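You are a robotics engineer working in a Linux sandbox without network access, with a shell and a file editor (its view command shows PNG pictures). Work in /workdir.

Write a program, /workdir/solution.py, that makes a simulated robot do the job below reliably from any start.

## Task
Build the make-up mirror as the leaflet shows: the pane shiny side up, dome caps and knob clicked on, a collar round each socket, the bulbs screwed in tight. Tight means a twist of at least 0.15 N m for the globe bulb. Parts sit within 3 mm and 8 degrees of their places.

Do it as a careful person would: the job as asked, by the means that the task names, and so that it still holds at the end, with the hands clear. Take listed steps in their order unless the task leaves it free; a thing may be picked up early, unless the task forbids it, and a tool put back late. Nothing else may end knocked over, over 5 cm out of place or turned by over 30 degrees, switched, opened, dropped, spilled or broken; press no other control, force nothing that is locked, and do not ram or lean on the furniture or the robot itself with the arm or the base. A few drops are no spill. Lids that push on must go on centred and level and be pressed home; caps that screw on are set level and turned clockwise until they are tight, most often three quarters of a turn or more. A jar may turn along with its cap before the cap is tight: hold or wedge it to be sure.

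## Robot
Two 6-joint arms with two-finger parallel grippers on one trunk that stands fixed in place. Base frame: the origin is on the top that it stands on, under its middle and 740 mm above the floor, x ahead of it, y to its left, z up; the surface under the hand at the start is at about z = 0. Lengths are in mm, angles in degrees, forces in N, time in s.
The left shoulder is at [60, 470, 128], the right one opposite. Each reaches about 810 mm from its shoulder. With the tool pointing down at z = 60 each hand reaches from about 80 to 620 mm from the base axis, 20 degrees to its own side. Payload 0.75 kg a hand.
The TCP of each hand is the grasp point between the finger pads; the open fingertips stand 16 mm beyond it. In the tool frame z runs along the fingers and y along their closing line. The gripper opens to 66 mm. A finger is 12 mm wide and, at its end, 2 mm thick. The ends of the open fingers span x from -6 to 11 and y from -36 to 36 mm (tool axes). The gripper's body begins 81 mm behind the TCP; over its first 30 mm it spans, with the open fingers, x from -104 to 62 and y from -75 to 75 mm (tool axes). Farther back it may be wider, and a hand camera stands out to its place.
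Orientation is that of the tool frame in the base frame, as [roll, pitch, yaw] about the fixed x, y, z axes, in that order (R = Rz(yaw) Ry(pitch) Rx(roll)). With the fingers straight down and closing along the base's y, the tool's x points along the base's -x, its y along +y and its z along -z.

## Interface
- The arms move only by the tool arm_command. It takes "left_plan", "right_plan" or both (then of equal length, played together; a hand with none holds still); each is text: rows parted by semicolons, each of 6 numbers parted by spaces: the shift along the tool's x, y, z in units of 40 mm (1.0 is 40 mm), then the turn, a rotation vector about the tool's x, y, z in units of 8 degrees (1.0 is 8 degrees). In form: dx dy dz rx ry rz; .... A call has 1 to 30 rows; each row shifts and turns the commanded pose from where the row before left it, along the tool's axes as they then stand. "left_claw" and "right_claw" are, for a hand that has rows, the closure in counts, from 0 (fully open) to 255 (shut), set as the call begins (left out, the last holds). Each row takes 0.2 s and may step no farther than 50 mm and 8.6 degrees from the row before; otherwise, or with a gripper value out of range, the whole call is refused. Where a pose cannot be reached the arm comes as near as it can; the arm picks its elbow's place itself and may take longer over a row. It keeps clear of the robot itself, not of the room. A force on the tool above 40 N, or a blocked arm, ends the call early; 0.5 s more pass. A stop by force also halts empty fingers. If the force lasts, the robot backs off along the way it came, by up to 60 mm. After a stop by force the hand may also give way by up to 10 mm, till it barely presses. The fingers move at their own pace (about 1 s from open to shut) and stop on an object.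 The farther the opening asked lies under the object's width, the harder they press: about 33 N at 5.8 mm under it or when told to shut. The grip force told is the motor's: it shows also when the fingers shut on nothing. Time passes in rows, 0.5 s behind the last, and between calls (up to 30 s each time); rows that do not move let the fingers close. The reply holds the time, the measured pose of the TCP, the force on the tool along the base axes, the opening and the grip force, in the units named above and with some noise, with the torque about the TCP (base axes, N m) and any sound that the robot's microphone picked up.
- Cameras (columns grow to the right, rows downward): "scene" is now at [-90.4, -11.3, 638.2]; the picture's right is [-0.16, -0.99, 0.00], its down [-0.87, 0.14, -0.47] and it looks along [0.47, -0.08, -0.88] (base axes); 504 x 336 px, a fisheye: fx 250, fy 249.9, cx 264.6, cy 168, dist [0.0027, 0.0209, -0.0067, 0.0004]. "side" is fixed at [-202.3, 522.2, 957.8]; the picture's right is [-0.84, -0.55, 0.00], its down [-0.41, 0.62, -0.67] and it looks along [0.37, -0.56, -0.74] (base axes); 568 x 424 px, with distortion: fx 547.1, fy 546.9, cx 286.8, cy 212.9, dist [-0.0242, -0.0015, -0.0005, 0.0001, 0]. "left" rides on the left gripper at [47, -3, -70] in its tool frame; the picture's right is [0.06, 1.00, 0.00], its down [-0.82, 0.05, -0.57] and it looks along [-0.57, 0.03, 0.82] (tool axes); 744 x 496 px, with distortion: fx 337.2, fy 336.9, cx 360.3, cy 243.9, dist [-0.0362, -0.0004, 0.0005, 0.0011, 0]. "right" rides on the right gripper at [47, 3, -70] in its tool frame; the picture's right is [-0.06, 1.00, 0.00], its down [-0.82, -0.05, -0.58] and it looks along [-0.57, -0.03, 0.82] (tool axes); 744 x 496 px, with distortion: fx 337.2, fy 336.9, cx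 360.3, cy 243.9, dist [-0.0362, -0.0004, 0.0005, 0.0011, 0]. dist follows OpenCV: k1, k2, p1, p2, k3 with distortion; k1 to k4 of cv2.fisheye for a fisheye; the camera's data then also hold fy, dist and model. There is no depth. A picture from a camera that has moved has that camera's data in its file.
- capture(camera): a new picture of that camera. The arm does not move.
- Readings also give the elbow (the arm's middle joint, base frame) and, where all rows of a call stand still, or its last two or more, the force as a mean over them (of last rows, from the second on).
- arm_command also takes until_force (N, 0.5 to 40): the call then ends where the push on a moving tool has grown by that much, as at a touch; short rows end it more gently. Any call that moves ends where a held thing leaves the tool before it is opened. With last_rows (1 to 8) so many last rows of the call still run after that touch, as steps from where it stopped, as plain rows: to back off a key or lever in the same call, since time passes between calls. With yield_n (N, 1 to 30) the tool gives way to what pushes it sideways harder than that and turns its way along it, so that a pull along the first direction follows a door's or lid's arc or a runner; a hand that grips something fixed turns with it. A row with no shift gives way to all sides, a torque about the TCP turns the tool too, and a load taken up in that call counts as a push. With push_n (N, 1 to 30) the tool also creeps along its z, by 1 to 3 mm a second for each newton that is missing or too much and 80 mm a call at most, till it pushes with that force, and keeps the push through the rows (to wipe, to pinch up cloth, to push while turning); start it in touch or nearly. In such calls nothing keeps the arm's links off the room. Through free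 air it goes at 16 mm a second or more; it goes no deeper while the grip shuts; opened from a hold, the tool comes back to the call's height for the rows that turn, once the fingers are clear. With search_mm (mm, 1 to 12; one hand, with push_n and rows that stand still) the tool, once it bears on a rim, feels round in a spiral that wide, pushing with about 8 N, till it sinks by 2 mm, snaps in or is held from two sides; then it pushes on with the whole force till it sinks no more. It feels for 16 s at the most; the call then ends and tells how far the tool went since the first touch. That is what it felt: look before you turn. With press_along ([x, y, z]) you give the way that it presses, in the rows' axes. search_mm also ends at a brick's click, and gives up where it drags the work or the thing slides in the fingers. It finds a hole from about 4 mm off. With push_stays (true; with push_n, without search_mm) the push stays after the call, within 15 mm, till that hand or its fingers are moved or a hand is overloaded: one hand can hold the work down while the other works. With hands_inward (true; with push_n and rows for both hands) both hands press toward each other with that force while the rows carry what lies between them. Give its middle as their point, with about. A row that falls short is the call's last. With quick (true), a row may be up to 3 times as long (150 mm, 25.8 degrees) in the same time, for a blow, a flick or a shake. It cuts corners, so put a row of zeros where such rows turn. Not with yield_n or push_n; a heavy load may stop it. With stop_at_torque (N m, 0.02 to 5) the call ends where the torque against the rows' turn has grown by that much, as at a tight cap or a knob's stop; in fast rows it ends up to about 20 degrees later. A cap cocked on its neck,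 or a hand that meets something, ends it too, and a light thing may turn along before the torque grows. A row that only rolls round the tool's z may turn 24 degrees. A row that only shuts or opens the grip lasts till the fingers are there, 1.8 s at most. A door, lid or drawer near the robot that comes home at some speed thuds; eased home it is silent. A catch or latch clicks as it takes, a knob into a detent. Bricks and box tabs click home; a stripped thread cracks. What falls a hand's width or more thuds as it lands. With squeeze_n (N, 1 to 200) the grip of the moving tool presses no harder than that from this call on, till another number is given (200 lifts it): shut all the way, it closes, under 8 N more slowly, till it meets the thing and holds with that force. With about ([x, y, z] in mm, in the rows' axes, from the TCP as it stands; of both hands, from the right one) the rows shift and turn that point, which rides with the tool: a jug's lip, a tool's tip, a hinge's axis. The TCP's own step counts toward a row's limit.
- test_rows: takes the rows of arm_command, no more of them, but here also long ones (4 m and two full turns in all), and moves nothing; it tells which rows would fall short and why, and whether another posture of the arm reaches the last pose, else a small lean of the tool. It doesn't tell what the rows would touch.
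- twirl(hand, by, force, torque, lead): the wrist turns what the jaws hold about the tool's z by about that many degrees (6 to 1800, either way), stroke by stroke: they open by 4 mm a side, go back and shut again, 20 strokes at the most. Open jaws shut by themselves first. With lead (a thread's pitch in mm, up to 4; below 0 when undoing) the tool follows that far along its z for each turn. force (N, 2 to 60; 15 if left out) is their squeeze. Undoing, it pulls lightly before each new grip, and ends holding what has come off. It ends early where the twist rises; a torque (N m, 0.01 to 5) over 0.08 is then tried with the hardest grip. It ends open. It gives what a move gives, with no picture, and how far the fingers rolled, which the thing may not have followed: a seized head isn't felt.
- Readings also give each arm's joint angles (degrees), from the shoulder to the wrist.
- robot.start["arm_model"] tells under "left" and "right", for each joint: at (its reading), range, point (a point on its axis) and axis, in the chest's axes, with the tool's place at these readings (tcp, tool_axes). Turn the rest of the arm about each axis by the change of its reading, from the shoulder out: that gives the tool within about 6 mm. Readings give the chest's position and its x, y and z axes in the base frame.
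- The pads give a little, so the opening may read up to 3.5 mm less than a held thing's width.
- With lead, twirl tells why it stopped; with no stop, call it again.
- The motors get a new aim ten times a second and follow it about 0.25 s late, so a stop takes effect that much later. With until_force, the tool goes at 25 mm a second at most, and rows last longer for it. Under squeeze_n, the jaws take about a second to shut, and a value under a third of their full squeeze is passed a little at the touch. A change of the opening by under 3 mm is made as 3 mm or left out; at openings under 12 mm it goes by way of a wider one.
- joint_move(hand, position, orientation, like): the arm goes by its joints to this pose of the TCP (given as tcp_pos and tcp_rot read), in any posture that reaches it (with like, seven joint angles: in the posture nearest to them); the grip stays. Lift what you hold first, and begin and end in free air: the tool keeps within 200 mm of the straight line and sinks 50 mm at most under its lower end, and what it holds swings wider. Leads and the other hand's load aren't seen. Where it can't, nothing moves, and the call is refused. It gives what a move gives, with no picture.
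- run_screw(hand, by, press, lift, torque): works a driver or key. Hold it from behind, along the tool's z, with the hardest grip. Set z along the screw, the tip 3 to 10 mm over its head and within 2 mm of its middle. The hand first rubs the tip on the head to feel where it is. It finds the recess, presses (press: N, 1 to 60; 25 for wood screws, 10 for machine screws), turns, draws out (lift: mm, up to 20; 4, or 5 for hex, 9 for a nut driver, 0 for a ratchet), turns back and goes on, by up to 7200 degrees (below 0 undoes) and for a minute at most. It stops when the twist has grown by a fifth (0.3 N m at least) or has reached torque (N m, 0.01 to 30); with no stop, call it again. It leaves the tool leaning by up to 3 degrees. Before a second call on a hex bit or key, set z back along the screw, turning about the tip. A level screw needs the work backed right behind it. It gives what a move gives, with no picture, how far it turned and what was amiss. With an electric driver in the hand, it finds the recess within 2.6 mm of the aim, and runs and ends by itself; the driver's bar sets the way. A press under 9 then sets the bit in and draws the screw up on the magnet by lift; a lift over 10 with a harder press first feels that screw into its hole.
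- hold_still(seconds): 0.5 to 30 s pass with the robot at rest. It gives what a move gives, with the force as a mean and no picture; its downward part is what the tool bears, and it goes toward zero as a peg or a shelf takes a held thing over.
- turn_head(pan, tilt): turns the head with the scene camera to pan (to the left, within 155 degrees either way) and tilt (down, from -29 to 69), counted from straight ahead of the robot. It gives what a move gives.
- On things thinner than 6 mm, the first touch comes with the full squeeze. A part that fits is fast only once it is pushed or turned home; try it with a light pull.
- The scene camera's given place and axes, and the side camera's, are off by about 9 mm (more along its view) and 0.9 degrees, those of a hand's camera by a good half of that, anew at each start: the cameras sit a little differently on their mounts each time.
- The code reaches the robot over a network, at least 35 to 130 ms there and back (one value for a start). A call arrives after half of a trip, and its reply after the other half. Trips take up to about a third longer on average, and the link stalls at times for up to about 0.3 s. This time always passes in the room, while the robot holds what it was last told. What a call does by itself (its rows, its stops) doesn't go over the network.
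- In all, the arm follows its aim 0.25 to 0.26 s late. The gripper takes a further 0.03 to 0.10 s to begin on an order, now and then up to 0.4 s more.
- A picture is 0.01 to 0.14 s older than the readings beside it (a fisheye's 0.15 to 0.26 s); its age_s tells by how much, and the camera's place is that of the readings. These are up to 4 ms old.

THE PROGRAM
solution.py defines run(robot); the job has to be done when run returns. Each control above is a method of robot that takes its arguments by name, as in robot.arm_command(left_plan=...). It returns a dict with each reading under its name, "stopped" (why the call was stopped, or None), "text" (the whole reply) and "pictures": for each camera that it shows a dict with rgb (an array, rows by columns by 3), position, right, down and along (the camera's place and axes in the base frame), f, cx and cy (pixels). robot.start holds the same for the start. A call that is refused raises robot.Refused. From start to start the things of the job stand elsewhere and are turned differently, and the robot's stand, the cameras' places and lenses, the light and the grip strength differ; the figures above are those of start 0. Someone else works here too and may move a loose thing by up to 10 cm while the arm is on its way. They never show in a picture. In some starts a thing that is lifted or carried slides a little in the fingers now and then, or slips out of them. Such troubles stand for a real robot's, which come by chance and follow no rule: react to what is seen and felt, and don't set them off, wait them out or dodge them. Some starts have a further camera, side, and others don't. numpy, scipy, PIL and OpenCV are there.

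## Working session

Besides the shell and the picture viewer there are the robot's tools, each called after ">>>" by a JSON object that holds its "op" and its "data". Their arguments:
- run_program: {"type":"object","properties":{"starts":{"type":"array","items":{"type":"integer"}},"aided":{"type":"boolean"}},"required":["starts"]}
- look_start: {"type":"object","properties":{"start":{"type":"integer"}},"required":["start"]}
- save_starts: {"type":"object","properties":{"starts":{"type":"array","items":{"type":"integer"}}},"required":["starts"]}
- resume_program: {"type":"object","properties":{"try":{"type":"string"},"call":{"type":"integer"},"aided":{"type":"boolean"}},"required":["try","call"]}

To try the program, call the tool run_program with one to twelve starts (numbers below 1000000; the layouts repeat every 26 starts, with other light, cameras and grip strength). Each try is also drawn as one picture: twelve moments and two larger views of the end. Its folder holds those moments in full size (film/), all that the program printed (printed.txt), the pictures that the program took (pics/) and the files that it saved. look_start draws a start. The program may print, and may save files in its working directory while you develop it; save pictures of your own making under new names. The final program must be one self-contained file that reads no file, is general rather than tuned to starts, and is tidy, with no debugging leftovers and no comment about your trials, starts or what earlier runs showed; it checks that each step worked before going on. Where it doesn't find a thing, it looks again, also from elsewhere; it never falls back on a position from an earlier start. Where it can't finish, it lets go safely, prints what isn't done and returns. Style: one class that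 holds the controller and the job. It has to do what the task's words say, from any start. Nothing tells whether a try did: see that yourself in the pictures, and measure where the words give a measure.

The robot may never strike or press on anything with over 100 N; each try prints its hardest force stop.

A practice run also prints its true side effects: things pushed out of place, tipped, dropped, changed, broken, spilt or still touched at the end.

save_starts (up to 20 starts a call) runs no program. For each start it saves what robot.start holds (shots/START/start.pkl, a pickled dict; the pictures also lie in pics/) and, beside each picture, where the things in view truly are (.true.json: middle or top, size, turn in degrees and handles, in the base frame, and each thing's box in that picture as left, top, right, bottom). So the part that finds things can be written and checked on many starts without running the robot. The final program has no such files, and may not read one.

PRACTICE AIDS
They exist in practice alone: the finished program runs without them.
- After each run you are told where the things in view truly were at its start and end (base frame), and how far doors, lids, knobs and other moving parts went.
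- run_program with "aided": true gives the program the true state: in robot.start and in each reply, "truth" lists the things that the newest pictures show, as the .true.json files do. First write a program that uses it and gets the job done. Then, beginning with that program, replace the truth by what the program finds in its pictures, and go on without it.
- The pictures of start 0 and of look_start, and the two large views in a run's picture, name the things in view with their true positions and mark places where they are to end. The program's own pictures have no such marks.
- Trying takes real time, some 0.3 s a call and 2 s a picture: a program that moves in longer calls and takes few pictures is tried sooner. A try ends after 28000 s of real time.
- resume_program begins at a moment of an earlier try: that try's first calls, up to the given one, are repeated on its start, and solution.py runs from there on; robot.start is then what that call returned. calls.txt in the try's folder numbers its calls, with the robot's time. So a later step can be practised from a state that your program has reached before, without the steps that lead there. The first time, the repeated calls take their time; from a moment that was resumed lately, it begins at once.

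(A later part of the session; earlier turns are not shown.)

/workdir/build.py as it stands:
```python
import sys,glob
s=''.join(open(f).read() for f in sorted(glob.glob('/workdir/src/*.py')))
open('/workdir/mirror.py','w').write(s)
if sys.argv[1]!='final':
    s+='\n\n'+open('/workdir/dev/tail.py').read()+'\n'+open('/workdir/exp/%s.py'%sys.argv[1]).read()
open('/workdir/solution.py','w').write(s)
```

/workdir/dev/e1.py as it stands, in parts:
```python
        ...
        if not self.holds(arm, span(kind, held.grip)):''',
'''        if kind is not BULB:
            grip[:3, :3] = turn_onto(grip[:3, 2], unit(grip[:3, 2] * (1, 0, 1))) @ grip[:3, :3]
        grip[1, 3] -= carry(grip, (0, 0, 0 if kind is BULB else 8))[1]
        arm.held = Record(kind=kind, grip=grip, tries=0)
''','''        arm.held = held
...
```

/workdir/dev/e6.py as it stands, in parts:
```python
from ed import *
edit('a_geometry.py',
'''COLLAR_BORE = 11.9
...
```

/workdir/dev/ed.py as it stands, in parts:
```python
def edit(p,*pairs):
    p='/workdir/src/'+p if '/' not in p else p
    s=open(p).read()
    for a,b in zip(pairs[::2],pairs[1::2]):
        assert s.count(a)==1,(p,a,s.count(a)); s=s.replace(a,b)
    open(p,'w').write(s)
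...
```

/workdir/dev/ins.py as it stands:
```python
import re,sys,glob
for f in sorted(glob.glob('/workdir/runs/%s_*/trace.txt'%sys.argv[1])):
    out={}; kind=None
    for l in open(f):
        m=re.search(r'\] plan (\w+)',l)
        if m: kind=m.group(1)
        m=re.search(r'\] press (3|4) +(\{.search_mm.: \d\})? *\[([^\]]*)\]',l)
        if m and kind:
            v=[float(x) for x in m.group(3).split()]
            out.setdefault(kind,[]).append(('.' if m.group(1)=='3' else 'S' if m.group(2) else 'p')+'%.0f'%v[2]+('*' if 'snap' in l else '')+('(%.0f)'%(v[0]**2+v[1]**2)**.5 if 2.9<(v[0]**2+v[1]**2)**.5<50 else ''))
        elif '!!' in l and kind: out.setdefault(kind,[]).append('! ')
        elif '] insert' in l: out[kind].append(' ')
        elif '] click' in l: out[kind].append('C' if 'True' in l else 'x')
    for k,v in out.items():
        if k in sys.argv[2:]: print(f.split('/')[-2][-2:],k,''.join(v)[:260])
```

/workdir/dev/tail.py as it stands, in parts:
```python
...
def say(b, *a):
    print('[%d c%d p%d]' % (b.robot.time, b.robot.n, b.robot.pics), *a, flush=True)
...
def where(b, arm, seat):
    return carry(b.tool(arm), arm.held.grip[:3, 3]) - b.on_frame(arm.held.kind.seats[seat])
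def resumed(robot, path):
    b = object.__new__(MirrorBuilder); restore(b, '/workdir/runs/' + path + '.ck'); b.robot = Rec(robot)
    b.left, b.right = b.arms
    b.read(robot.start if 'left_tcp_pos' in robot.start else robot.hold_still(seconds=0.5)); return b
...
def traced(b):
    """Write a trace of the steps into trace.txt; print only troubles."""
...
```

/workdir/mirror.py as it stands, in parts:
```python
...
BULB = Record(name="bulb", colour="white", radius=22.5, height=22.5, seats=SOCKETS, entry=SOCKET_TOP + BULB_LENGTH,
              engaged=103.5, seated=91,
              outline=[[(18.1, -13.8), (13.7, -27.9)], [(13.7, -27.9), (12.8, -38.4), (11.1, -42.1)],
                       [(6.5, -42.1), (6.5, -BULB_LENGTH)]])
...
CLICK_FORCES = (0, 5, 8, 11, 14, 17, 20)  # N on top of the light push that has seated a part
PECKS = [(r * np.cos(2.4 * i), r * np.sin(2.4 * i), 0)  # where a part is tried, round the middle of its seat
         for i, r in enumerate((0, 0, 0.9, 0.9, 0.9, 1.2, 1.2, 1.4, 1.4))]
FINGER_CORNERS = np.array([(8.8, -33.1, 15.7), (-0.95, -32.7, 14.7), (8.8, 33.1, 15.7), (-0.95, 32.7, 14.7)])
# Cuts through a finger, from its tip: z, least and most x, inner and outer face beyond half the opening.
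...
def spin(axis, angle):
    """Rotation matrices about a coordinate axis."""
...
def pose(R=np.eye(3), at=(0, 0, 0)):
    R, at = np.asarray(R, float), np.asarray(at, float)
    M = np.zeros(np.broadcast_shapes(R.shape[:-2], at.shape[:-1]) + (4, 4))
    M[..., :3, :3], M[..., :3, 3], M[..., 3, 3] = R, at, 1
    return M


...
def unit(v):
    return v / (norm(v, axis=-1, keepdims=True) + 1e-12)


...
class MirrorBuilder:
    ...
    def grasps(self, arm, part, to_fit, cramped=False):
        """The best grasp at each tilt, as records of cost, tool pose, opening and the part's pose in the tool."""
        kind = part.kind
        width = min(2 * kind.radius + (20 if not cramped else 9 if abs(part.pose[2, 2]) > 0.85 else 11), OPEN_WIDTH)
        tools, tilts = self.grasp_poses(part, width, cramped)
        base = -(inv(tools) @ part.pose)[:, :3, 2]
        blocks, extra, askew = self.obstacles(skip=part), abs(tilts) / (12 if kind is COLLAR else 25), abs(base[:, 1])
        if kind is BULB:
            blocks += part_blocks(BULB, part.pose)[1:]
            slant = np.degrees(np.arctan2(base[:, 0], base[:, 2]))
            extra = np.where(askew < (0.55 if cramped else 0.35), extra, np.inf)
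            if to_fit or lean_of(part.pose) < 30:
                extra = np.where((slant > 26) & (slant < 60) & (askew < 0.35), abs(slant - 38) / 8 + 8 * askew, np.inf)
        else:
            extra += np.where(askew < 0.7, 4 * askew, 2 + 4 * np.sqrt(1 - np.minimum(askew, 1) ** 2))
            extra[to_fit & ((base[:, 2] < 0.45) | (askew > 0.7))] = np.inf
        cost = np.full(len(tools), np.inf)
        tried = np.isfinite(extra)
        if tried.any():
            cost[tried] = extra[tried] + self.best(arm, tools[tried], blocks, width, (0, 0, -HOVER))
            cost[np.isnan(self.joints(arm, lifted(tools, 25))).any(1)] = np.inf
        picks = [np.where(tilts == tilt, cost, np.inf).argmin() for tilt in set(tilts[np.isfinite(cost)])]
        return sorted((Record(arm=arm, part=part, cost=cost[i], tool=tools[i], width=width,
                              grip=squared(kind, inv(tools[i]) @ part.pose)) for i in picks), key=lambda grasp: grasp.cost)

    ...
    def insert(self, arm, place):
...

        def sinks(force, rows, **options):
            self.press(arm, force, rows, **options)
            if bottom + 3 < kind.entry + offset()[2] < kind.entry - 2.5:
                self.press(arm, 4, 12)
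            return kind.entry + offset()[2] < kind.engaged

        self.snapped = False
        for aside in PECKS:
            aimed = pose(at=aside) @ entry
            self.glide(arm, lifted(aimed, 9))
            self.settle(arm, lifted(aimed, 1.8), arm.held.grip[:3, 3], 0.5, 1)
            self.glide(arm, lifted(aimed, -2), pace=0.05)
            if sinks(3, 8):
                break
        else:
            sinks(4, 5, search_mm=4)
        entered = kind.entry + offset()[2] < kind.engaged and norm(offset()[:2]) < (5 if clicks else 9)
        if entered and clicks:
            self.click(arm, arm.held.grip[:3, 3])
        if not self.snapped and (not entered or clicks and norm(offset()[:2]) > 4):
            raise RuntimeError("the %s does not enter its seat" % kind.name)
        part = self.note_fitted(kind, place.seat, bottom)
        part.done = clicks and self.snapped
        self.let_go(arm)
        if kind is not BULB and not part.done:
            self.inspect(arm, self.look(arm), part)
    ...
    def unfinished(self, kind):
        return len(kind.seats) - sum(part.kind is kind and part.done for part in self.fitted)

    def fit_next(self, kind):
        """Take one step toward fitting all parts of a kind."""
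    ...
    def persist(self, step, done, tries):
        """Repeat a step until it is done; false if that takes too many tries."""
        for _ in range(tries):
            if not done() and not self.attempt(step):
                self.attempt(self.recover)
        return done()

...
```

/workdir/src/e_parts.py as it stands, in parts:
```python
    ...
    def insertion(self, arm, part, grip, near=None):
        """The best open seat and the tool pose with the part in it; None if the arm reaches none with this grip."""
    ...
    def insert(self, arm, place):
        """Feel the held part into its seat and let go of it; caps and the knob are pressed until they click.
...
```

```bash
cd /workdir; cat src/c_motion.py; cat dev/tail.py; cat exp/full.py; cat dev/d24.py; cat dev/d30.py
```

```text
class MirrorBuilder:
    """The controller and the job. A step that goes wrong raises RuntimeError, and is then tried anew."""

    def __init__(self, robot):
        self.robot = robot
        self.casts = {}
        self.frame = self.leaflet = self.rack = self.pane = self.rest = None
        self.pane_fitted = False
        self.loose, self.fitted = [], []
        self.snapped = False
        self.frame_in_doubt = False
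        self.searches = 0
        self.shunned = []  # tool poses at which something went wrong; plans keep away from them
        self.left, self.right = self.arms = [self.new_arm("left", 1), self.new_arm("right", -1)]
        self.busy = self.left
        self.read(robot.start)
        for arm in self.arms:
            camera = camera_pose(robot.start["pictures"][arm.name])
            arm.mount = arm.read_mount = inv(arm.shoulder @ forward(arm.q)[0]) @ camera

    # ---- Arms ----

    @staticmethod
    def new_arm(name, side):
        """base, offset and mount are the true shoulder, joint zeros and camera, once calibrated."""
        shoulder = shift(60, 470 * side, 128)
        return Record(name=name, side=side, shoulder=shoulder, base=shoulder, offset=np.zeros(6), mount=None,
                      read_mount=None, q=None, sense=np.zeros(6), width=OPEN_WIDTH, held=None, calibrated=False,
                      range=JOINT_RANGE if side > 0 else np.sort(JOINT_RANGE * MIRRORED, axis=0),
                      home=np.array([12 * side, -12, 82, 0, 105, 0.]))

    def read(self, reply):
        for arm in self.arms:
            roll, pitch, yaw = reply[arm.name + "_tcp_rot"]
            tool = pose(spin(2, yaw) @ spin(1, pitch) @ spin(0, roll), reply[arm.name + "_tcp_pos"])
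            q = backward(inv(arm.shoulder) @ tool)
            if not np.isfinite(q).all():
                q = np.delete(reply[arm.name + "_joint angles"], 2) * (MIRRORED if arm.side > 0 else 1)
            arm.q, arm.width = q, reply[arm.name + "_gripper_width"]
        self.snapped |= "snap" in str(reply.get("heard"))
        return reply

    def holder(self):
        return next((arm for arm in self.arms if arm.held), None)

    def nearest_arm(self, point):
        return min(self.arms, key=lambda arm: norm((point - arm.base[:3, 3])[:2]))

    def other(self, arm):
        return self.right if arm is self.left else self.left

    @staticmethod
    def tool(arm, q=None):
        """Where the tool truly is, now or at the joint readings q."""
        return arm.base @ forward((arm.q if q is None else q) + arm.offset)[0]

    @staticmethod
    def joints(arm, tool):
        """The joint readings at which the tool truly has these poses; NaN where it cannot."""
        true = backward(inv(arm.base) @ tool)
        q = true - arm.offset
        allowed = ((q > arm.range[0]) & (q < arm.range[1])).all(-1) & (true[..., 2] > STRAIGHTEST_ELBOW)
        return np.where(allowed[..., None], q, np.nan)

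    @staticmethod
    def leeway(arm, q):
        """How far each joint is from the end of its range."""
        return np.minimum(q - arm.range[0], arm.range[1] - q)

    def command(self, arm, rows, width=None, **options):
        self.busy = arm
        for first in range(0, len(rows), 30):
            options[arm.name + "_plan"] = "; ".join(" ".join("%.5f" % v for v in row) for row in rows[first:first + 30])
            if width is not None:
                options[arm.name + "_claw"] = int(round(255 * (1 - np.clip(width / OPEN_WIDTH, 0, 1))))
            reply = self.read(self.robot.arm_command(**options))
            if reply["stopped"]:
                break
        return reply

    def drive(self, arm, goals, width=None, pace=1.0, rest=None):
        """Move through these joint angles, with the command leading the joints by their lag.

        rest: the share of the lead for friction that stays once the arm is there; under all of it the joints creep on.
        """
        corners = np.vstack([arm.q, goals])
        path = np.vstack([np.linspace(a, b, int(abs(b - a).max()) + 2)[:-1] for a, b in zip(corners, corners[1:])]
                         + [corners[-1]])
        tools = forward(path)[0]
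        steps = untwist(inv(tools[:-1]) @ tools[1:])
        length = np.r_[0, np.cumsum(np.maximum(norm(steps[:, :3], axis=1) / 45, norm(steps[:, 3:], axis=1) / 8) + 1e-9)]
        count = int(length[-1] / pace + 1.9)
        share = np.cumsum(np.r_[0.5, np.ones(count - 2), 0.4] if count > 1 else [1])
        stops = np.stack([np.interp(share / share[-1] * length[-1], length, joint) for joint in path.T], 1)
        commands, last = [arm.q + joint_lag(arm.q, arm.sense)], arm.q
        for q in stops:
            moving = abs(q - last) > 0.04
            arm.sense, last = np.where(moving, np.sign(q - last), arm.sense), np.where(moving, q, last)
            commands.append(q + joint_lag(q, arm.sense))
        commands += commands[-1:] * 2
        if rest is not None:
            arm.sense = np.zeros(6) + rest
            commands += [commands[-1], stops[-1] + joint_lag(stops[-1], arm.sense)]
        reply = self.command(arm, rows_between(forward(commands)[0]), width)
        if reply["stopped"]:
            raise RuntimeError("the %s arm was stopped: %s" % (arm.name, reply["stopped"]))
        return reply

    def line(self, arm, start, end):
        """Joint angles along the straight way between two poses of the tool."""
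        step = untwist(inv(start) @ end)
        count = int(max(norm(step[:3]) / 8, norm(step[3:]) / 3)) + 1
        return self.joints(arm, np.array([start @ twist(step * (i + 1) / count) for i in range(count)]))

    def glide(self, arm, goal, width=None, pace=0.5, rest=None):
        way = self.line(arm, self.tool(arm), goal)
        if np.isnan(way[-1]).any():
            raise RuntimeError("the %s arm cannot reach its goal" % arm.name)
        return self.drive(arm, way[~np.isnan(way).any(1)], width, pace, rest)

    def settle(self, arm, goal, point, within, depth=None, rest=0):
        """Glide to a pose, and correct until the tool's `point` is that near its place, across and in height.

        The joints stick and jump, so the demand is eased from try to try. Corrections that add up mean that it is blocked.
        """
        self.glide(arm, goal, rest=rest)
        offs = []
        for ease in 1, 1, 1, 1, 1, 1.3, 1.6, 2, 2, 2.5, 3, 3, 3, 3:
            tool = self.tool(arm)
            offs.append(carry(tool, point) - carry(goal, point))
            if norm(offs[-1][:2]) < ease * within and abs(offs[-1][2]) < ease * (depth or within):
                return
            if norm(np.sum(offs[1:], axis=0)) > 13:
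                break
            self.glide(arm, tool @ twist(0.7 * untwist(inv(tool) @ goal)), rest=rest)
        raise RuntimeError("the %s arm stays %.0f mm off its goal" % (arm.name, norm(offs[-1])))

    def rise(self, arm, height, width=None):
        """Go straight up, as far as the arm can."""
        way = self.line(arm, self.tool(arm), lifted(self.tool(arm), height))
        way = way[~np.isnan(way).any(1)]
        self.drive(arm, way if len(way) else arm.q - (0, height / 9, 0, 0, 0, 0), width, 0.5)

    def set_fingers(self, arm, width, **options):
        return self.command(arm, np.zeros((1, 6)), width, **options)

    def press(self, arm, force, rows, **options):
        """Creep straight down until the tool pushes with this force."""
        down = [float(v) for v in -self.tool(arm)[2, :3]]
        return self.command(arm, np.zeros((rows, 6)), push_n=force, press_along=down, **options)

    def load_pose(self, arm):
        return self.tool(arm) @ arm.held.grip

    # ---- Keeping clear ----

    def arm_blocks(self, arm):
        """The hand and the forearm as obstacles to the other arm."""
        tool, elbow, wrist = forward(arm.q + arm.offset)
        balls = [(carry(tool, (0, 0, -25)), 50), (carry(tool, (-20, 0, -105)), 90), (wrist, 55), ((wrist + elbow) / 2, 70)]
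        return [block(pose(at=at), (0, 0), at[2] + radius, radius, at[2] - radius)
                for point, radius in balls for at in [carry(arm.base, point)]]

    def base_blocks(self):
        return [post(arm.base[:2, 3], radius, top) for arm in self.arms for radius, top in ((108, 22), (80, 170))]

    def mast_blocks(self):
        foot = (self.left.base[:2, 3] + self.right.base[:2, 3]) / 2 - (60, 0)
        return [post(foot, 55, 45), post(foot, 38, 700, lean=-0.08)]

    def rack_blocks(self):
        return [] if self.rack is None else [block(self.rack, RACK_HALF, RACK_TOP)]

    def furniture(self):
        blocks = self.base_blocks() + self.mast_blocks() + self.rack_blocks() + [block(shift(850, 0, 0), (60, 2000), 2000)]
        if self.leaflet is not None:
            blocks.append(block(self.leaflet @ shift(36, 0, 0), (40, LEAFLET_HALF_WIDTH), LEAFLET_TOP, 6, lean=LEAFLET_LEAN))
        if self.rest is not None:
            blocks += [block(self.rest @ shift(x, 0, 0), half, top) for x, half, top in REST_PIECES]
        return blocks

    def pane_blocks(self):
        if self.pane is None:
            return []
        heights = carry(self.pane, np.c_[HOLES * 1.3, np.zeros(4)])[:, 2]
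        return [block(self.pane, PANE_HALF, heights.max() + PANE_THICKNESS, bottom=heights.min())]

    def frame_blocks(self):
        if self.frame is None:
            return []
        blocks = [block(self.frame, FRAME_HALF, BOARD_TOP)]
        for axis, side in itertools.product((0, 1), (-1, 1)):
            across = np.eye(2)[axis]
            middle = pose(at=np.r_[side * across * (FRAME_HALF - 6), 0])
            blocks.append(block(self.frame @ middle, np.where(across, 6, FRAME_HALF), BORDER_TOP))
        for places, radius, top in (SOCKETS, 11, SOCKET_TOP), (STUDS, 8, STANDOFF_TOP), (STUDS, 3.5, PIN_TOP), ([SHAFT], 3, SHAFT_TOP):
            blocks += [post(self.on_frame(place), radius, top) for place in places]
        return blocks

    def on_frame(self, place, height=0):
        return carry(self.frame, np.r_[place, height])

    def seat_pose(self, part):
        return self.frame @ shift(*part.kind.seats[part.seat], part.height)

    def ground(self, point):
        """The heights at which a part could rest at this point."""
        def over(M, half):
            return M is not None and (abs(carry(inv(M), point)[:2]) < half).all()

        if self.pane_fitted and over(self.pane, PANE_HALF):
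            return [STANDOFF_TOP + PANE_THICKNESS]
        if over(self.frame, FRAME_HALF):
            on_socket = norm(carry(inv(self.frame), point)[:2] - SOCKETS, axis=1).min() < 14
            return [BOARD_TOP] + [SOCKET_TOP] * int(on_socket)
        return [RACK_TOP if over(self.rack, RACK_HALF) else 0]

    def obstacles(self, skip=None):
        blocks = self.furniture() + self.frame_blocks() + ([] if skip == "pane" else self.pane_blocks())
        for part in self.loose:
            blocks += [] if part is skip else part_blocks(part.kind, part.pose)
        for part in self.fitted:
            blocks += [] if part is skip else part_blocks(part.kind, self.seat_pose(part))
        return blocks

    @staticmethod
    def load_balls(held):
        """Balls that cover a held thing, in the tool's axes."""
        if held is None:
            return np.zeros((0, 4))
        if held.kind is BULB:
            balls = np.array([(0, 0, 0, 22.5), (0, 0, -32, 14), (0, 0, -51, 7)])
        elif held.kind is None:
            balls = np.array([(x, y, 2.5, 6) for x in np.linspace(-82, 82, 7) for y in np.linspace(-87, 87, 7)])
        else:
            balls = np.array([(0, 0, held.kind.height / 2, held.kind.radius + 1)])
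        return np.c_[carry(held.grip, balls[:, :3]), balls[:, 3]]

    def gaps(self, arm, q, blocks, width, load=None):
        """For each set of joint angles, the room around each ball of the gripper, its load and the forearm."""
        q = np.atleast_2d(q)
        tool, elbow, wrist = forward(q + arm.offset)
        balls = np.vstack([gripper_balls(width), self.load_balls(load)])
        forearm = np.stack([elbow + share * (wrist - elbow) for share in (0, 0.3, 0.55, 0.8)], 1)
        points = carry(arm.base, np.concatenate([carry(tool, balls[:, :3]), forearm], 1))
        room = np.concatenate([distance_to(blocks, points[i:i + 64]) for i in range(0, len(points), 64)])
        read = carry(arm.shoulder @ forward(q)[0], gripper_balls(width)[:, :3])
        room[:, :read.shape[1]] = np.minimum(room[:, :read.shape[1]], distance_to(KEEP_OUT, read))
        return np.minimum(room, points[..., 2]) - np.r_[balls[:, 3], [36] * 4]

    def crowding(self, arm, q, blocks, width, margin=1):
        """A cost for coming near things: infinite where the arm cannot go or would come within the margin."""
        cost, reached = np.full(len(q), np.inf), ~np.isnan(q).any(1)
        if reached.any():
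            gaps = self.gaps(arm, q[reached], blocks, width)
            radius = np.r_[gripper_balls(width)[:, 3], [36] * 4]
            least, ample = np.where(radius > 13, 2.5, 0) + margin - 1, np.minimum(1.5 * radius, 22)
            near = (np.maximum(1 - gaps / ample, 0) ** 2).sum(1)
            cost[reached] = np.where((gaps > least).all(1), near, np.inf)
        return cost

    @staticmethod
    def effort(start, q):
        """Roughly the seconds that a move takes."""
        return np.nan_to_num(norm((q - start) * (1.6, 1.6, 1.3, 1, 1, 1), axis=-1) / 40, nan=np.inf)

    def unease(self, tools):
        """A cost for tool poses like those at which something went wrong before."""
        cost = np.zeros(len(tools))
        for shunned in self.shunned:
            apart = untwist(inv(shunned) @ tools)
            cost += 4 * ((norm(apart[:, :3], axis=1) < 70) & (norm(apart[:, 3:], axis=1) < 22))
        return cost

    def travel(self, arm, goal, width=None, pace=1.0):
        """Go to joint angles in free air, arching over whatever is in the way."""
        if np.isnan(goal).any():
            raise RuntimeError("the %s arm cannot reach its goal" % arm.name)
        blocks, start = self.obstacles() + self.arm_blocks(self.other(arm)), arm.q
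        spread = max(arm.width, width or 0)
        raises = [np.array(step, float) for step in [(0, 0, 0, 0, 0, 0), (0, -8, 0, 0, 0, 0), (0, -18, 0, 0, 0, 0),
                                                     (0, -14, -14, 0, 0, 0), (0, -35, 15, 0, 0, 0)]]
        routes = [[start + a, goal + b] for a in raises for b in raises]
        routes += [[start + a, np.r_[start[0], arm.home[1:5], start[5]], np.r_[goal[0], arm.home[1:5], goal[5]], goal + b]
                   for a in raises[:3] for b in raises[:3]]
        routes = [np.vstack([start, np.clip(route, *arm.range), goal]) for route in routes]
        ends = self.gaps(arm, [start, goal], blocks, spread, arm.held).min(1)
        best = (-np.inf, None)
        for route in sorted(routes, key=lambda route: self.effort(route[:-1], route[1:]).sum()):
            path = np.vstack([np.linspace(a, b, int(abs(b - a).max() / 2) + 2) for a, b in zip(route, route[1:])])
            away = self.effort(start, path), self.effort(goal, path)
            wanted = np.minimum(22, np.minimum(ends[0] - 1 + 15 * away[0], ends[1] - 1 + 15 * away[1]))
            spare = (self.gaps(arm, path, blocks, spread, arm.held).min(1) - wanted).min()
            if spare > best[0]:
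                best = (spare, route)
            if spare >= 0:
                break
        if best[0] < -12:
            raise RuntimeError("the %s arm finds no free way" % arm.name)
        self.drive(arm, best[1][1:], width, pace)
        if norm((self.tool(arm) - self.tool(arm, goal))[:3, 3]) > 25:
            raise RuntimeError("the %s arm fell short of its goal" % arm.name)

    def park(self, arm):
        if abs(arm.q - arm.home)[:5].max() > 5:
            self.travel(arm, np.r_[arm.home[:5], arm.q[5]])

import pickle, time as _time, traceback, os
np.set_printoptions(precision=2, suppress=True, linewidth=200)
cv2.setNumThreads(1)
class Rec:
    def __init__(s, robot):
        s.r = robot; s.start = robot.start; s.Refused = robot.Refused; s.n = 0; s.time = robot.start['time']; s.pics = 0
        s.f = open('log.pkl', 'wb'); s.dump(('start', {}, robot.start))
    def dump(s, e):
        n, k, r = e; r = dict(r)
        if r.get('pictures'): r['pictures'] = {c: dict(p, rgb=cv2.imencode('.png', p['rgb'], [cv2.IMWRITE_PNG_COMPRESSION, 1])[1] if n == 'start' else None) for c, p in r['pictures'].items()}
        pickle.dump((n, k, r), s.f); s.f.flush()
    def __getattr__(s, n):
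        f = getattr(s.r, n)
        def g(**k):
            try: r = f(**k)
            except s.Refused as e:
                s.dump((n, k, dict(refused=str(e)))); raise
            s.n += 1; s.time = r.get('time', s.time); s.pics += n == 'capture'; s.last = r; s.dump((n, k, r)); return r
        return g
def state(b):
    d = {k: v for k, v in vars(b).items() if k != 'robot'}
    return d
def checkpoint(b, name, log=None):
    class P(pickle.Pickler):
        def persistent_id(s, o):
            for i, k in enumerate(KINDS):
                if o is k: return i
    P(open(name + '.ck', 'wb')).dump(state(b)); log('checkpoint', name) if log else say(b, 'checkpoint', name)
def restore(b, path):
    class U(pickle.Unpickler):
        def persistent_load(s, i): return KINDS[i]
    vars(b).update(U(open(path, 'rb')).load())
def say(b, *a):
    print('[%d c%d p%d]' % (b.robot.time, b.robot.n, b.robot.pics), *a, flush=True)
def parts(b):
    return ' '.join('%s(%.0f,%.0f,%.0f%s)' % (p.kind.name[:4], *p.pose[:3, 3], '|%.0f' % lean_of(p.pose) if lean_of(p.pose) > 1 else '') for p in sorted(b.loose, key=lambda p: p.kind.name))
def brief(b, arm, r):
    import re
    t = [l for l in r['text'].split('\n') if not re.match(r'(left|right)[_ ](tcp|force|ft|grip|grasp|joint|elbow|mean)|chest|head|time', l)]
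    return 'F %s w %.1f %s' % (np.array(r.get(arm.name + '_mean force', r[arm.name + '_force'])), arm.width, ' '.join(t)[:260])
def where(b, arm, seat):
    return carry(b.tool(arm), arm.held.grip[:3, 3]) - b.on_frame(arm.held.kind.seats[seat])
def resumed(robot, path):
    b = object.__new__(MirrorBuilder); restore(b, '/workdir/runs/' + path + '.ck'); b.robot = Rec(robot)
    b.left, b.right = b.arms
    b.read(robot.start if 'left_tcp_pos' in robot.start else robot.hold_still(seconds=0.5)); return b
class Abort(Exception): pass
MAX_TROUBLES = [14, 2600]
def traced(b):
    """Write a trace of the steps into trace.txt; print only troubles."""
    global print
    import builtins
    T = open('trace.txt', 'w'); B = MirrorBuilder
    def log(*a): builtins.print('[%d c%d]' % (b.robot.time, b.robot.n), *a, file=T, flush=True)
    told = {}
    def print(*a, **k):
        log('!!', *a); key = str(a[0])[:40]; told[key] = told.get(key, 0) + 1
        if told[key] <= 2: builtins.print('[c%d]' % b.robot.n, *[str(x)[:90] for x in a], flush=True)
        if sum(told.values()) > MAX_TROUBLES[0] or b.robot.time > MAX_TROUBLES[1]: checkpoint(b, 'abort', log); raise Abort()
    def wrap(name, text):
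        f = getattr(B, name)
        def g(s, *a, **k):
            r = f(s, *a, **k)
            try: log(name, text(r, *a, **k))
            except Exception as e: log(name, 'log error', repr(e))
            return r
        setattr(B, name, g)
    def rel(arm):
        p = b.load_pose(arm)[:3, 3]
        if arm.held.kind is None: return p
        d = [p - b.on_frame(x) for x in arm.held.kind.seats]; return min(d, key=norm)
    tl = lambda T_: 180 - lean_of(T_)
    wrap('plan', lambda r, kind: 'none' if r is None else '%s %s at %s lean %.0f tilt %.0f cost %.1f %s' % (kind.name, r.grasp.arm.name, r.grasp.part.pose[:3, 3].round(), lean_of(r.grasp.part.pose), tl(r.grasp.tool), r.cost, 'relay %s' % r.lay.place.pose[:3, 3] if r.lay else ''))
    wrap('drag_out', lambda r, kind: parts(b)); wrap('glance', lambda r, arm, p, d, *a, **k: '%s %s' % (d, parts(b) if d < 300 else ''))
    wrap('pick', lambda r, g: '%s w %.1f' % (r, g.arm.width))
    wrap('measure_grip', lambda r, arm, v: '%s %s' % (arm.held.grip[:3, 3], arm.held.grip[:3, 2]))
    wrap('measure_frame', lambda r, *a: '%s %.2f' % (r[:3, 3], bearing(r[:3, 0])))
    wrap('track', lambda r, v, kind, *a: 'n %d share %.2f z %.1f lean %.1f' % (r.count, r.share, r.pose[2, 3], lean_of(r.pose)))
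    wrap('settle', lambda r, arm, goal, point, *a: carry(b.tool(arm), point) - carry(goal, point))
    wrap('press', lambda r, arm, f, n, **k: '%s %s %s %s' % (f, k or '', rel(arm) if arm.held else b.tool(arm)[:3, 3], brief(b, arm, r)))
    wrap('click', lambda r, arm, p: '%s %s' % (b.snapped, rel(arm) if arm.held else b.tool(arm)[:3, 3]))
    wrap('measure_globe', lambda r, arm, part: '%s h %.1f' % (r - b.on_frame(SOCKETS[part.seat]), part.height))
    wrap('roll', lambda r, arm, *a, **k: '%.0f %s tz %.2f' % (arm.q[5], r['stopped'] and r['stopped'][:50], r[arm.name + '_ft_torque'][2]))
    wrap('tighten', lambda r, arm: '%s %.1f %s' % (r, arm.q[5], b.robot.last[arm.name + '_ft_torque']))
    wrap('screwing_stance', lambda r, part: '%s seat %d cost %.1f %d..%d' % (r.arm.name, part.seat, r.cost, r.least, r.most))
    wrap('inspect', lambda r, arm, v, part: '%s %d done %s' % (part.kind.name, part.seat, part.done))
    wrap('insert', lambda r, arm, place: 'DONE seat %d' % place.seat); wrap('screw_in', lambda r, part: 'DONE')
    wrap('find_frame_again', lambda r, arm: '%s %.1f' % (b.frame[:3, 3], bearing(b.frame[:3, 0])))
    wrap('find_pane', lambda r: '%s %.1f' % (b.pane[:3, 3], bearing(b.pane[:3, 0])))
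    wrap('pane_plan', lambda h: 'side %.0f t %.0f slew %d flip %d turn %d tilt %d c %.1f' % (bearing(h.edge[:3, 0]), inv(h.edge)[1, 3], h.slew, h.flip, h.turn, h.tilt, h.cost))
    wrap('take_pane', lambda r, h: 'w %.1f' % h.arm.width)
    wrap('measure_pane', lambda r, arm, v: 'grip change %s far holes %s F %s' % (untwist(inv(arm.held.hold.grip) @ arm.held.grip), np.array([h_ - s_ for h_ in carry(r, np.c_[HOLES, np.zeros(4)]) for s_ in [min((b.on_frame(x) for x in STUDS), key=lambda s_: norm(s_ - h_))] if h_[2] < r[2, 3]]).ravel(), b.robot.last.get(arm.name + '_force')))
    wrap('inspect_pane', lambda r: 'DONE')
    wrap('search', lambda r, *a: parts(b)); wrap('prepare', lambda r: parts(b))
    wrap('calibrate', lambda r, arm: '%s %s %s' % (arm.name, untwist(inv(arm.shoulder) @ arm.base), arm.offset))
    f = B.persist; count = [0]
    def persist(s, *a, **k):
        checkpoint(b, 'step%d' % count[0], log); count[0] += 1
        return f(s, *a, **k)
    B.persist = persist
    return log
def run(robot):
    b = MirrorBuilder(Rec(robot)); traced(b)
    try: b.build()
    except Abort: pass
    except Exception: traceback.print_exc()
import glob,re,numpy as np
rows=[]
for f in sorted(glob.glob('/workdir/runs/02[0-9]_start*/trace.txt')):
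    kind=None; grip=None; n=0; arm=None
    for l in open(f):
        w=l.split()
        if len(w)<3: continue
        if w[2]=='plan' and len(w)>4: kind=w[3]; arm='left' if ' left ' in l else 'right'
        if w[2]=='measure_grip': grip=[float(x) for x in re.findall(r'-?\d+\.\d*',l.split('measure_grip')[1])]; n=0
        if w[2]=='press' and w[3]=='3': n+=1
        if kind=='bulb' and (w[2]=='insert' or 'does not enter' in l) and grip: rows.append((f.split('/')[3],w[1],arm,np.degrees(np.arctan2(-grip[3],-grip[5])),n))
S=np.array([(r[3],r[4]) for r in rows])
for a in range(15,70,5):
    k=S[(S[:,0]>=a)&(S[:,0]<a+5),1]; print(a,len(k),np.bincount(k.astype(int),minlength=10) if len(k) else '')
print([r for r in rows if r[4]>=6])
import glob,re,numpy as np,sys
for f in sorted(glob.glob('/workdir/runs/%s_start*/trace.txt'%sys.argv[1])):
    kind=None; grip=None; n=0; arm=None; Z=[]
    for l in open(f):
        w=l.split()
        if len(w)<3: continue
        if w[2]=='plan' and len(w)>4: kind=w[3]; arm='left' if ' left ' in l else 'right'
        if w[2]=='measure_grip': grip=[float(x) for x in re.findall(r'-?\d+\.\d*',l.split('measure_grip')[1])]; n=0; Z=[]
        if w[2]=='press': n+=w[3]=='3'; a=re.search(r'\[([^\]]*)\] F',l.split(']',1)[1]); Z.append([float(x) for x in a.group(1).split()])
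        if (w[2]=='insert' or 'does not enter' in l) and grip and n>=int(sys.argv[2]): print(f.split('/')[3],w[1],kind,arm,'%.0f'%np.degrees(np.arctan2(-grip[3],-grip[5])),n,w[2],'z0 %.1f'%Z[0][2],np.round(Z[-1],1)); n=0
```

```bash
cd /workdir/dev; cat > e90.py <<'EOF'
from ed import *
edit('a_geometry', '''PECKS = [(r * np.cos(2.4 * i), r * np.sin(2.4 * i), 0)  # where a part is tried, round the middle of its seat
         for i, r in enumerate((0, 0, 0.9, 0.9, 0.9, 1.2, 1.2, 1.4, 1.4))]
''', '''# Where a part is tried round the middle of its seat: ahead of the camera and to its side.
PECKS = np.array([(0, 0), (0, 0), (0.8, 0), (1.5, 0.2), (-0.5, 0.8), (-0.5, -0.8), (0.6, -1.2), (0.6, 1.2), (-1.4, 0)])
''')
edit('e_parts', '''                extra = np.where((slant > 26) & (slant < 60) & (askew < 0.35), abs(slant - 38) / 8 + 8 * askew, np.inf)
''', '''                extra = abs(slant - 38) / 8 + np.maximum(slant - 46, 0) / 2 + 8 * askew
                extra[(slant < 26) | (slant > 60) | (askew > 0.35)] = np.inf
''', '''        for aside in PECKS:
            aimed = pose(at=aside) @ entry
''', '''        ahead = -unit(entry[:3, 0] * (1, 1, 0))
        stretch = 2.5 if kind is BULB else 1  # how far off a bulb's base is from the camera is hard to see
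        for step in PECKS @ [stretch * ahead, spin(2, 90) @ ahead]:
            aimed = pose(at=step) @ entry
''', '''        else:
            sinks(4, 5, search_mm=4)
''', '''        else:
            if kind is not BULB:
                sinks(4, 5, search_mm=4)
''')
EOF
cat ed.py; python e90.py; cat ../exp/probe.py; cat ../exp/ins.py; ls ../runs/028_start88 | head -30
```

```text
def edit(p,*pairs):
    p='/workdir/src/'+p if '/' not in p else p
    s=open(p).read()
    for a,b in zip(pairs[::2],pairs[1::2]):
        assert s.count(a)==1,(p,a,s.count(a)); s=s.replace(a,b)
    open(p,'w').write(s)
def between(p,a,b,new):
    p='/workdir/src/'+p if '/' not in p else p
    s=open(p).read(); assert s.count(a)==1,(a,s.count(a)); i=s.index(a); j=s.index(b,i+1) if b else len(s)
    open(p,'w').write(s[:i]+new+s[j:])
def run(robot):
    b = resumed(robot, '028_start88/c588'); arm = b.left
    place = b.insertion(arm, arm.held, arm.held.grip)
    b.travel(arm, b.hover(arm, place.tool)); entry = b.aim(arm, place)
    fw = unit(-entry[:3, 0] * (1, 1, 0)); side = np.cross((0, 0, 1), fw); say(b, place.seat, fw, arm.q)
    for f, s in (2, 0), (-2, 0), (0, 2), (0, -2), (3.5, 0), (-3.5, 0), (2, 2), (2, -2), (-2, 2), (-2, -2), (0, 3.5), (0, -3.5), (0, 0), (5, 0):
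        b.glide(arm, lifted(entry, 20)); entry = b.aim(arm, place); g = arm.held.grip
        aimed = pose(at=f * fw + s * side) @ entry
        b.glide(arm, lifted(aimed, 9)); b.settle(arm, lifted(aimed, 1.8), g[:3, 3], 0.5, 1)
        tip = lambda: carry(b.load_pose(arm), (0, 0, -57.5)) - b.on_frame(SOCKETS[place.seat]); t0 = tip()
        b.glide(arm, lifted(aimed, -2), pace=0.05); t1 = tip(); b.press(arm, 3, 8); t2 = tip()
        A = np.array([fw, side, (0, 0, 1)])
        print(f, s, 'slant %.1f' % np.degrees(np.arctan2(-g[0, 2], -g[2, 2])), g[:3, 3], A @ t0, A @ t1, A @ t2, b.frame[:2, 3])
    b.rise(arm, 30)
def run(robot):
    b = MirrorBuilder(Rec(robot))
    try:
        b.prepare(); checkpoint(b, 'prep')
        for kind in (CAP, KNOB, COLLAR, BULB):
            plans = [p for part in b.loose if part.kind is kind for arm in b.arms for p in [b.direct_plan(arm, part)] if p]
            p = min(plans, key=lambda p: p.cost); arm = p.grasp.arm; seat = p.place.seat
            say(b, kind.name, arm.name, 'cost %.1f' % p.cost, 'tilt %.0f' % (180 - lean_of(p.grasp.tool)), 'seat', seat)
            b.pick(p.grasp); g0 = arm.held.grip; say(b, 'w', arm.width)
            entry = b.aim(arm, p.place); say(b, 'grip change', untwist(inv(g0) @ arm.held.grip)); pt = arm.held.grip[:3, 3]
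            b.settle(arm, lifted(entry, 3), pt, 0.5, 1.2); say(b, 'above', where(b, arm, seat))
            r = b.glide(arm, lifted(entry, -5), pace=0.05); say(b, 'in', where(b, arm, seat), brief(b, arm, r)); b.look(arm)
            down = [float(v) for v in -b.tool(arm)[2, :3]]
            if kind is COLLAR: r = b.glide(arm, lifted(entry, -17.5), pace=0.1)
            else: r = b.command(arm, np.zeros((12, 6)), push_n=3 if kind is BULB else 20, press_along=down)
            say(b, 'pushed', where(b, arm, seat), brief(b, arm, r)); b.look(arm)
            if kind is CAP or kind is KNOB:
                r = b.command(arm, np.zeros((6, 6)), push_n=1, press_along=down, **({'yield_n': 1} if kind is KNOB else {})); say(b, 'relieved', where(b, arm, seat), brief(b, arm, r))
            r = b.set_fingers(arm, 2 * kind.radius + 12); say(b, 'opened', where(b, arm, seat), brief(b, arm, r))
            arm.held = None; b.glide(arm, b.tool(arm) @ shift(0, 0, -40)); b.look(arm); b.fitted.append(Record(kind=kind, seat=seat))
        checkpoint(b, 'stood')
        tools, tilts = tool_poses(b.on_frame(SOCKETS[seat], 96), (0, 0, 7), np.arange(0, 360, 10), [0]); q = b.joints(arm, tools); i = np.nanargmin(abs(q[:, 5]))
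        b.travel(arm, b.joints(arm, lifted(tools[i], 40)), 66); v = b.look(arm); s = b.fit_part(v, BULB, shift(*b.on_frame(SOCKETS[seat], 98)), (4, 4, 4, 5, 5, 0))
        say(b, 'bulb', s.pose[:3, 3] - b.on_frame(SOCKETS[seat]), lean_of(s.pose), s.share)
        goal = pose(tools[i][:3, :3], s.pose[:3, 3] + (0, 0, 7)); b.settle(arm, goal, (0, 0, 7), 1)
        for i in range(2):
            r = b.read(b.robot.twirl(hand=arm.name, by=900, torque=0.2, lead=2.8)); say(b, 'twirl', b.tool(arm)[:3, 3] - b.on_frame(SOCKETS[seat]), brief(b, arm, r)); b.look(arm)
        b.rise(arm, 50); b.look(arm)
    except Exception: traceback.print_exc()
abort.ck
c588.ck
calls.txt
film
film.png
log.pkl
pics
printed.txt
solution.py
step0.ck
step1.ck
step2.ck
step3.ck
step4.ck
step5.ck
step6.ck
trace.txtTraceback (most recent call last):
  File "/workdir/dev/e90.py", line 2, in <module>
    edit('a_geometry', '''PECKS = [(r * np.cos(2.4 * i), r * np.sin(2.4 * i), 0)  # where a part is tried, round the middle of its seat
    ~~~~^^^^^^^^^^^^^^^^^^^^^^^^^^^^^^^^^^^^^^^^^^^^^^^^^^^^^^^^^^^^^^^^^^^^^^^^^^^^^^^^^^^^^^^^^^^^^^^^^^^^^^^^^^^^^^^^^^^^^^^^^^^^^^^
             for i, r in enumerate((0, 0, 0.9, 0.9, 0.9, 1.2, 1.2, 1.4, 1.4))]
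             ^^^^^^^^^^^^^^^^^^^^^^^^^^^^^^^^^^^^^^^^^^^^^^^^^^^^^^^^^^^^^^^^^
    ''', '''# Where a part is tried round the middle of its seat: ahead of the camera and to its side.
    ^^^^^^^^^^^^^^^^^^^^^^^^^^^^^^^^^^^^^^^^^^^^^^^^^^^^^^^^^^^^^^^^^^^^^^^^^^^^^^^^^^^^^^^^^^^^^^^^^^
    PECKS = np.array([(0, 0), (0, 0), (0.8, 0), (1.5, 0.2), (-0.5, 0.8), (-0.5, -0.8), (0.6, -1.2), (0.6, 1.2), (-1.4, 0)])
    ^^^^^^^^^^^^^^^^^^^^^^^^^^^^^^^^^^^^^^^^^^^^^^^^^^^^^^^^^^^^^^^^^^^^^^^^^^^^^^^^^^^^^^^^^^^^^^^^^^^^^^^^^^^^^^^^^^^^^^^
    ''')
    ^^^^
  File "/workdir/dev/ed.py", line 3, in edit
    s=open(p).read()
      ~~~~^^^
FileNotFoundError: [Errno 2] No such file or directory: '/workdir/src/a_geometry'
```

```bash
cd /workdir/dev; sed -i "s/'a_geometry'/'a_geometry.py'/; s/'e_parts'/'e_parts.py'/" e90.py; python e90.py; cd ..; cat > exp/res.py <<'EOF'
def run(robot):
    b = resumed(robot, '028_start88/c588'); traced(b); arm = b.left
    try:
        place = b.insertion(arm, arm.held, arm.held.grip); b.insert(arm, place); say(b, 'inserted')
        b.persist(lambda: b.fit_next(BULB), lambda: not b.unfinished(BULB), 30); say(b, b.unfinished(BULB))
    except Abort: pass
    except Exception: traceback.print_exc()
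EOF
python build.py res; python -c "import mirror"
```

```text
(no output)
```

>>> {"op": "resume_program", "data": {"try": "028_start88", "call": 588}}

```text
start 88: the program ran to its end; ended at 1499 s after 212 calls; force stops 0; side effects: none; picture: runs/030_start88/film.png
truly, at the start (base frame, mm): mirror frame middle [317.0, 181.0, 31.0], turned -90.0 degrees; mirror pane middle [467.0, 465.0, 33.0], turned -88.0 degrees; socket collar middle [311.0, -171.0, 8.0], turned -109.0 degrees; socket collar middle [138.0, -3.0, 8.0], turned -16.0 degrees; socket collar middle [175.0, -334.0, 8.0], turned -139.0 degrees; socket collar middle [291.0, -101.0, 8.0], turned 135.0 degrees; socket collar middle [500.0, -15.0, 8.0], turned 76.0 degrees; socket collar middle [141.0, -85.0, 8.0], turned 126.0 degrees; dome cap middle [98.0, 172.0, 8.0], turned -18.0 degrees; dome cap middle [504.0, 361.0, 8.0], turned -56.0 degrees; dome cap middle [461.0, 614.0, 8.0], turned 147.0 degrees; dome cap middle [382.0, 603.0, 8.0], turned 176.0 degrees; dimmer knob middle [141.0, 298.0, 9.0], turned 82.0 degrees; globe bulb middle [393.0, -96.0, 48.0], turned -90.0 degrees; globe bulb middle [269.0, -255.0, 18.0], turned -158.0 degrees; globe bulb middle [691.0, -275.0, 18.0], turned -6.0 degrees
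truly, at the end (base frame, mm): mirror frame middle [317.0, 181.0, 31.0], turned -90.0 degrees; mirror pane middle [335.0, 181.0, 51.0], turned -90.0 degrees; socket collar middle [317.0, 52.0, 40.0], turned 157.0 degrees; socket collar middle [238.0, 311.0, 40.0], turned -67.0 degrees; socket collar middle [397.0, 52.0, 40.0], turned -9.0 degrees; socket collar middle [237.0, 51.0, 40.0], turned 115.0 degrees; socket collar middle [397.0, 311.0, 40.0], turned 96.0 degrees; socket collar middle [318.0, 311.0, 40.0], turned 133.0 degrees; dome cap middle [264.0, 115.0, 61.0], turned -59.0 degrees; dome cap middle [406.0, 247.0, 61.0], turned -45.0 degrees; dome cap middle [406.0, 115.0, 61.0], turned 88.0 degrees; dome cap middle [264.0, 247.0, 61.0], turned 106.0 degrees; dimmer knob middle [219.0, 181.0, 44.0], turned 82.0 degrees; globe bulb middle [397.0, 51.0, 74.0], turned -75.0 degrees; globe bulb middle [317.0, 51.0, 74.0], turned -151.0 degrees; globe bulb middle [237.0, 51.0, 74.0], turned -96.0 degrees
[c21] [1122 c21 p1] inserted
[c212] [1498 c212 p20] 0
```

```bash
cd /workdir; grep -E "plan|press|insert|grip|!!" runs/030_start88/trace.txt | cut -c1-150; python build.py full
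```

```text
[1089 c2] measure_grip [3.78 0.08 7.85] [-0.8  -0.03 -0.6 ]
[1099 c8] press 3  [  0.07  -0.02 107.06] F [ 1.69 -1.95  6.79] w 43.3 
[1109 c14] press 3  [ -0.43   0.03 106.75] F [ 2.91 -3.35  7.23] w 43.3 
[1116 c18] press 3  [ -1.18   2.31 105.36] F [-0.56 -0.03  5.97] w 43.3 
[1119 c19] press 4  [ -1.03   2.07 101.08] F [-1.14  1.09  6.17] w 43.3 
[1122 c21] insert DONE seat 1
[1122 c21] !! [1122 c21 p1] inserted
[1185 c53] plan bulb right at [ 522. -214.   22.] lean 99 tilt 40 cost 14.7 relay [130.  -60.   22.5]
[1207 c62] measure_grip [ 3.76 -0.08  8.15] [-0.81  0.01 -0.59]
[1212 c65] press 1.5  [ -96.5  -107.26   28.62] F [2.1  5.41 1.08] w 43.3 
[1215 c68] plan bulb left at [126. -62.  24.] lean 69 tilt 32 cost 3.5 
[1240 c78] measure_grip [3.55 0.06 6.4 ] [-0.62 -0.   -0.78]
[1250 c84] press 3  [ -0.29   0.09 106.47] F [ 1.84 -1.21  6.31] w 43.3 
[1264 c93] press 3  [ -0.25   0.74 101.36] F [ 0.69 -1.07  4.86] w 43.3 
[1267 c95] insert DONE seat 0
[1337 c130] plan bulb right at [ 150. -165.   24.] lean 69 tilt 0 cost 13.8 relay [190.  -60.   22.5]
[1358 c139] measure_grip [ 4.48 -0.12  8.43] [ 0.94  0.16 -0.3 ]
[1365 c143] press 1.5  [ -38.31 -108.33   30.51] F [1.07 2.53 1.88] w 43.3 
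[1368 c146] plan bulb left at [187. -65.  24.] lean 72 tilt 24 cost 7.9 
[1392 c157] measure_grip [2.77 0.27 7.36] [-0.71  0.16 -0.69]
[1406 c165] press 3  [  0.46  -0.42 107.36] F [ 0.6  -1.43  7.2 ] w 43.3 
[1419 c173] press 3  [  1.1   -0.23 107.24] F [-0.19 -0.99  6.71] w 43.3 
[1426 c177] press 3  [  0.41   2.31 104.58] F [0.57 0.24 5.97] w 43.3 
[1429 c178] press 4  [ 0.12  0.83 99.98] F [ 0.2  -0.58  6.88] w 43.3 
[1431 c180] insert DONE seat 2
[1498 c212] !! [1498 c212 p20] 0
```

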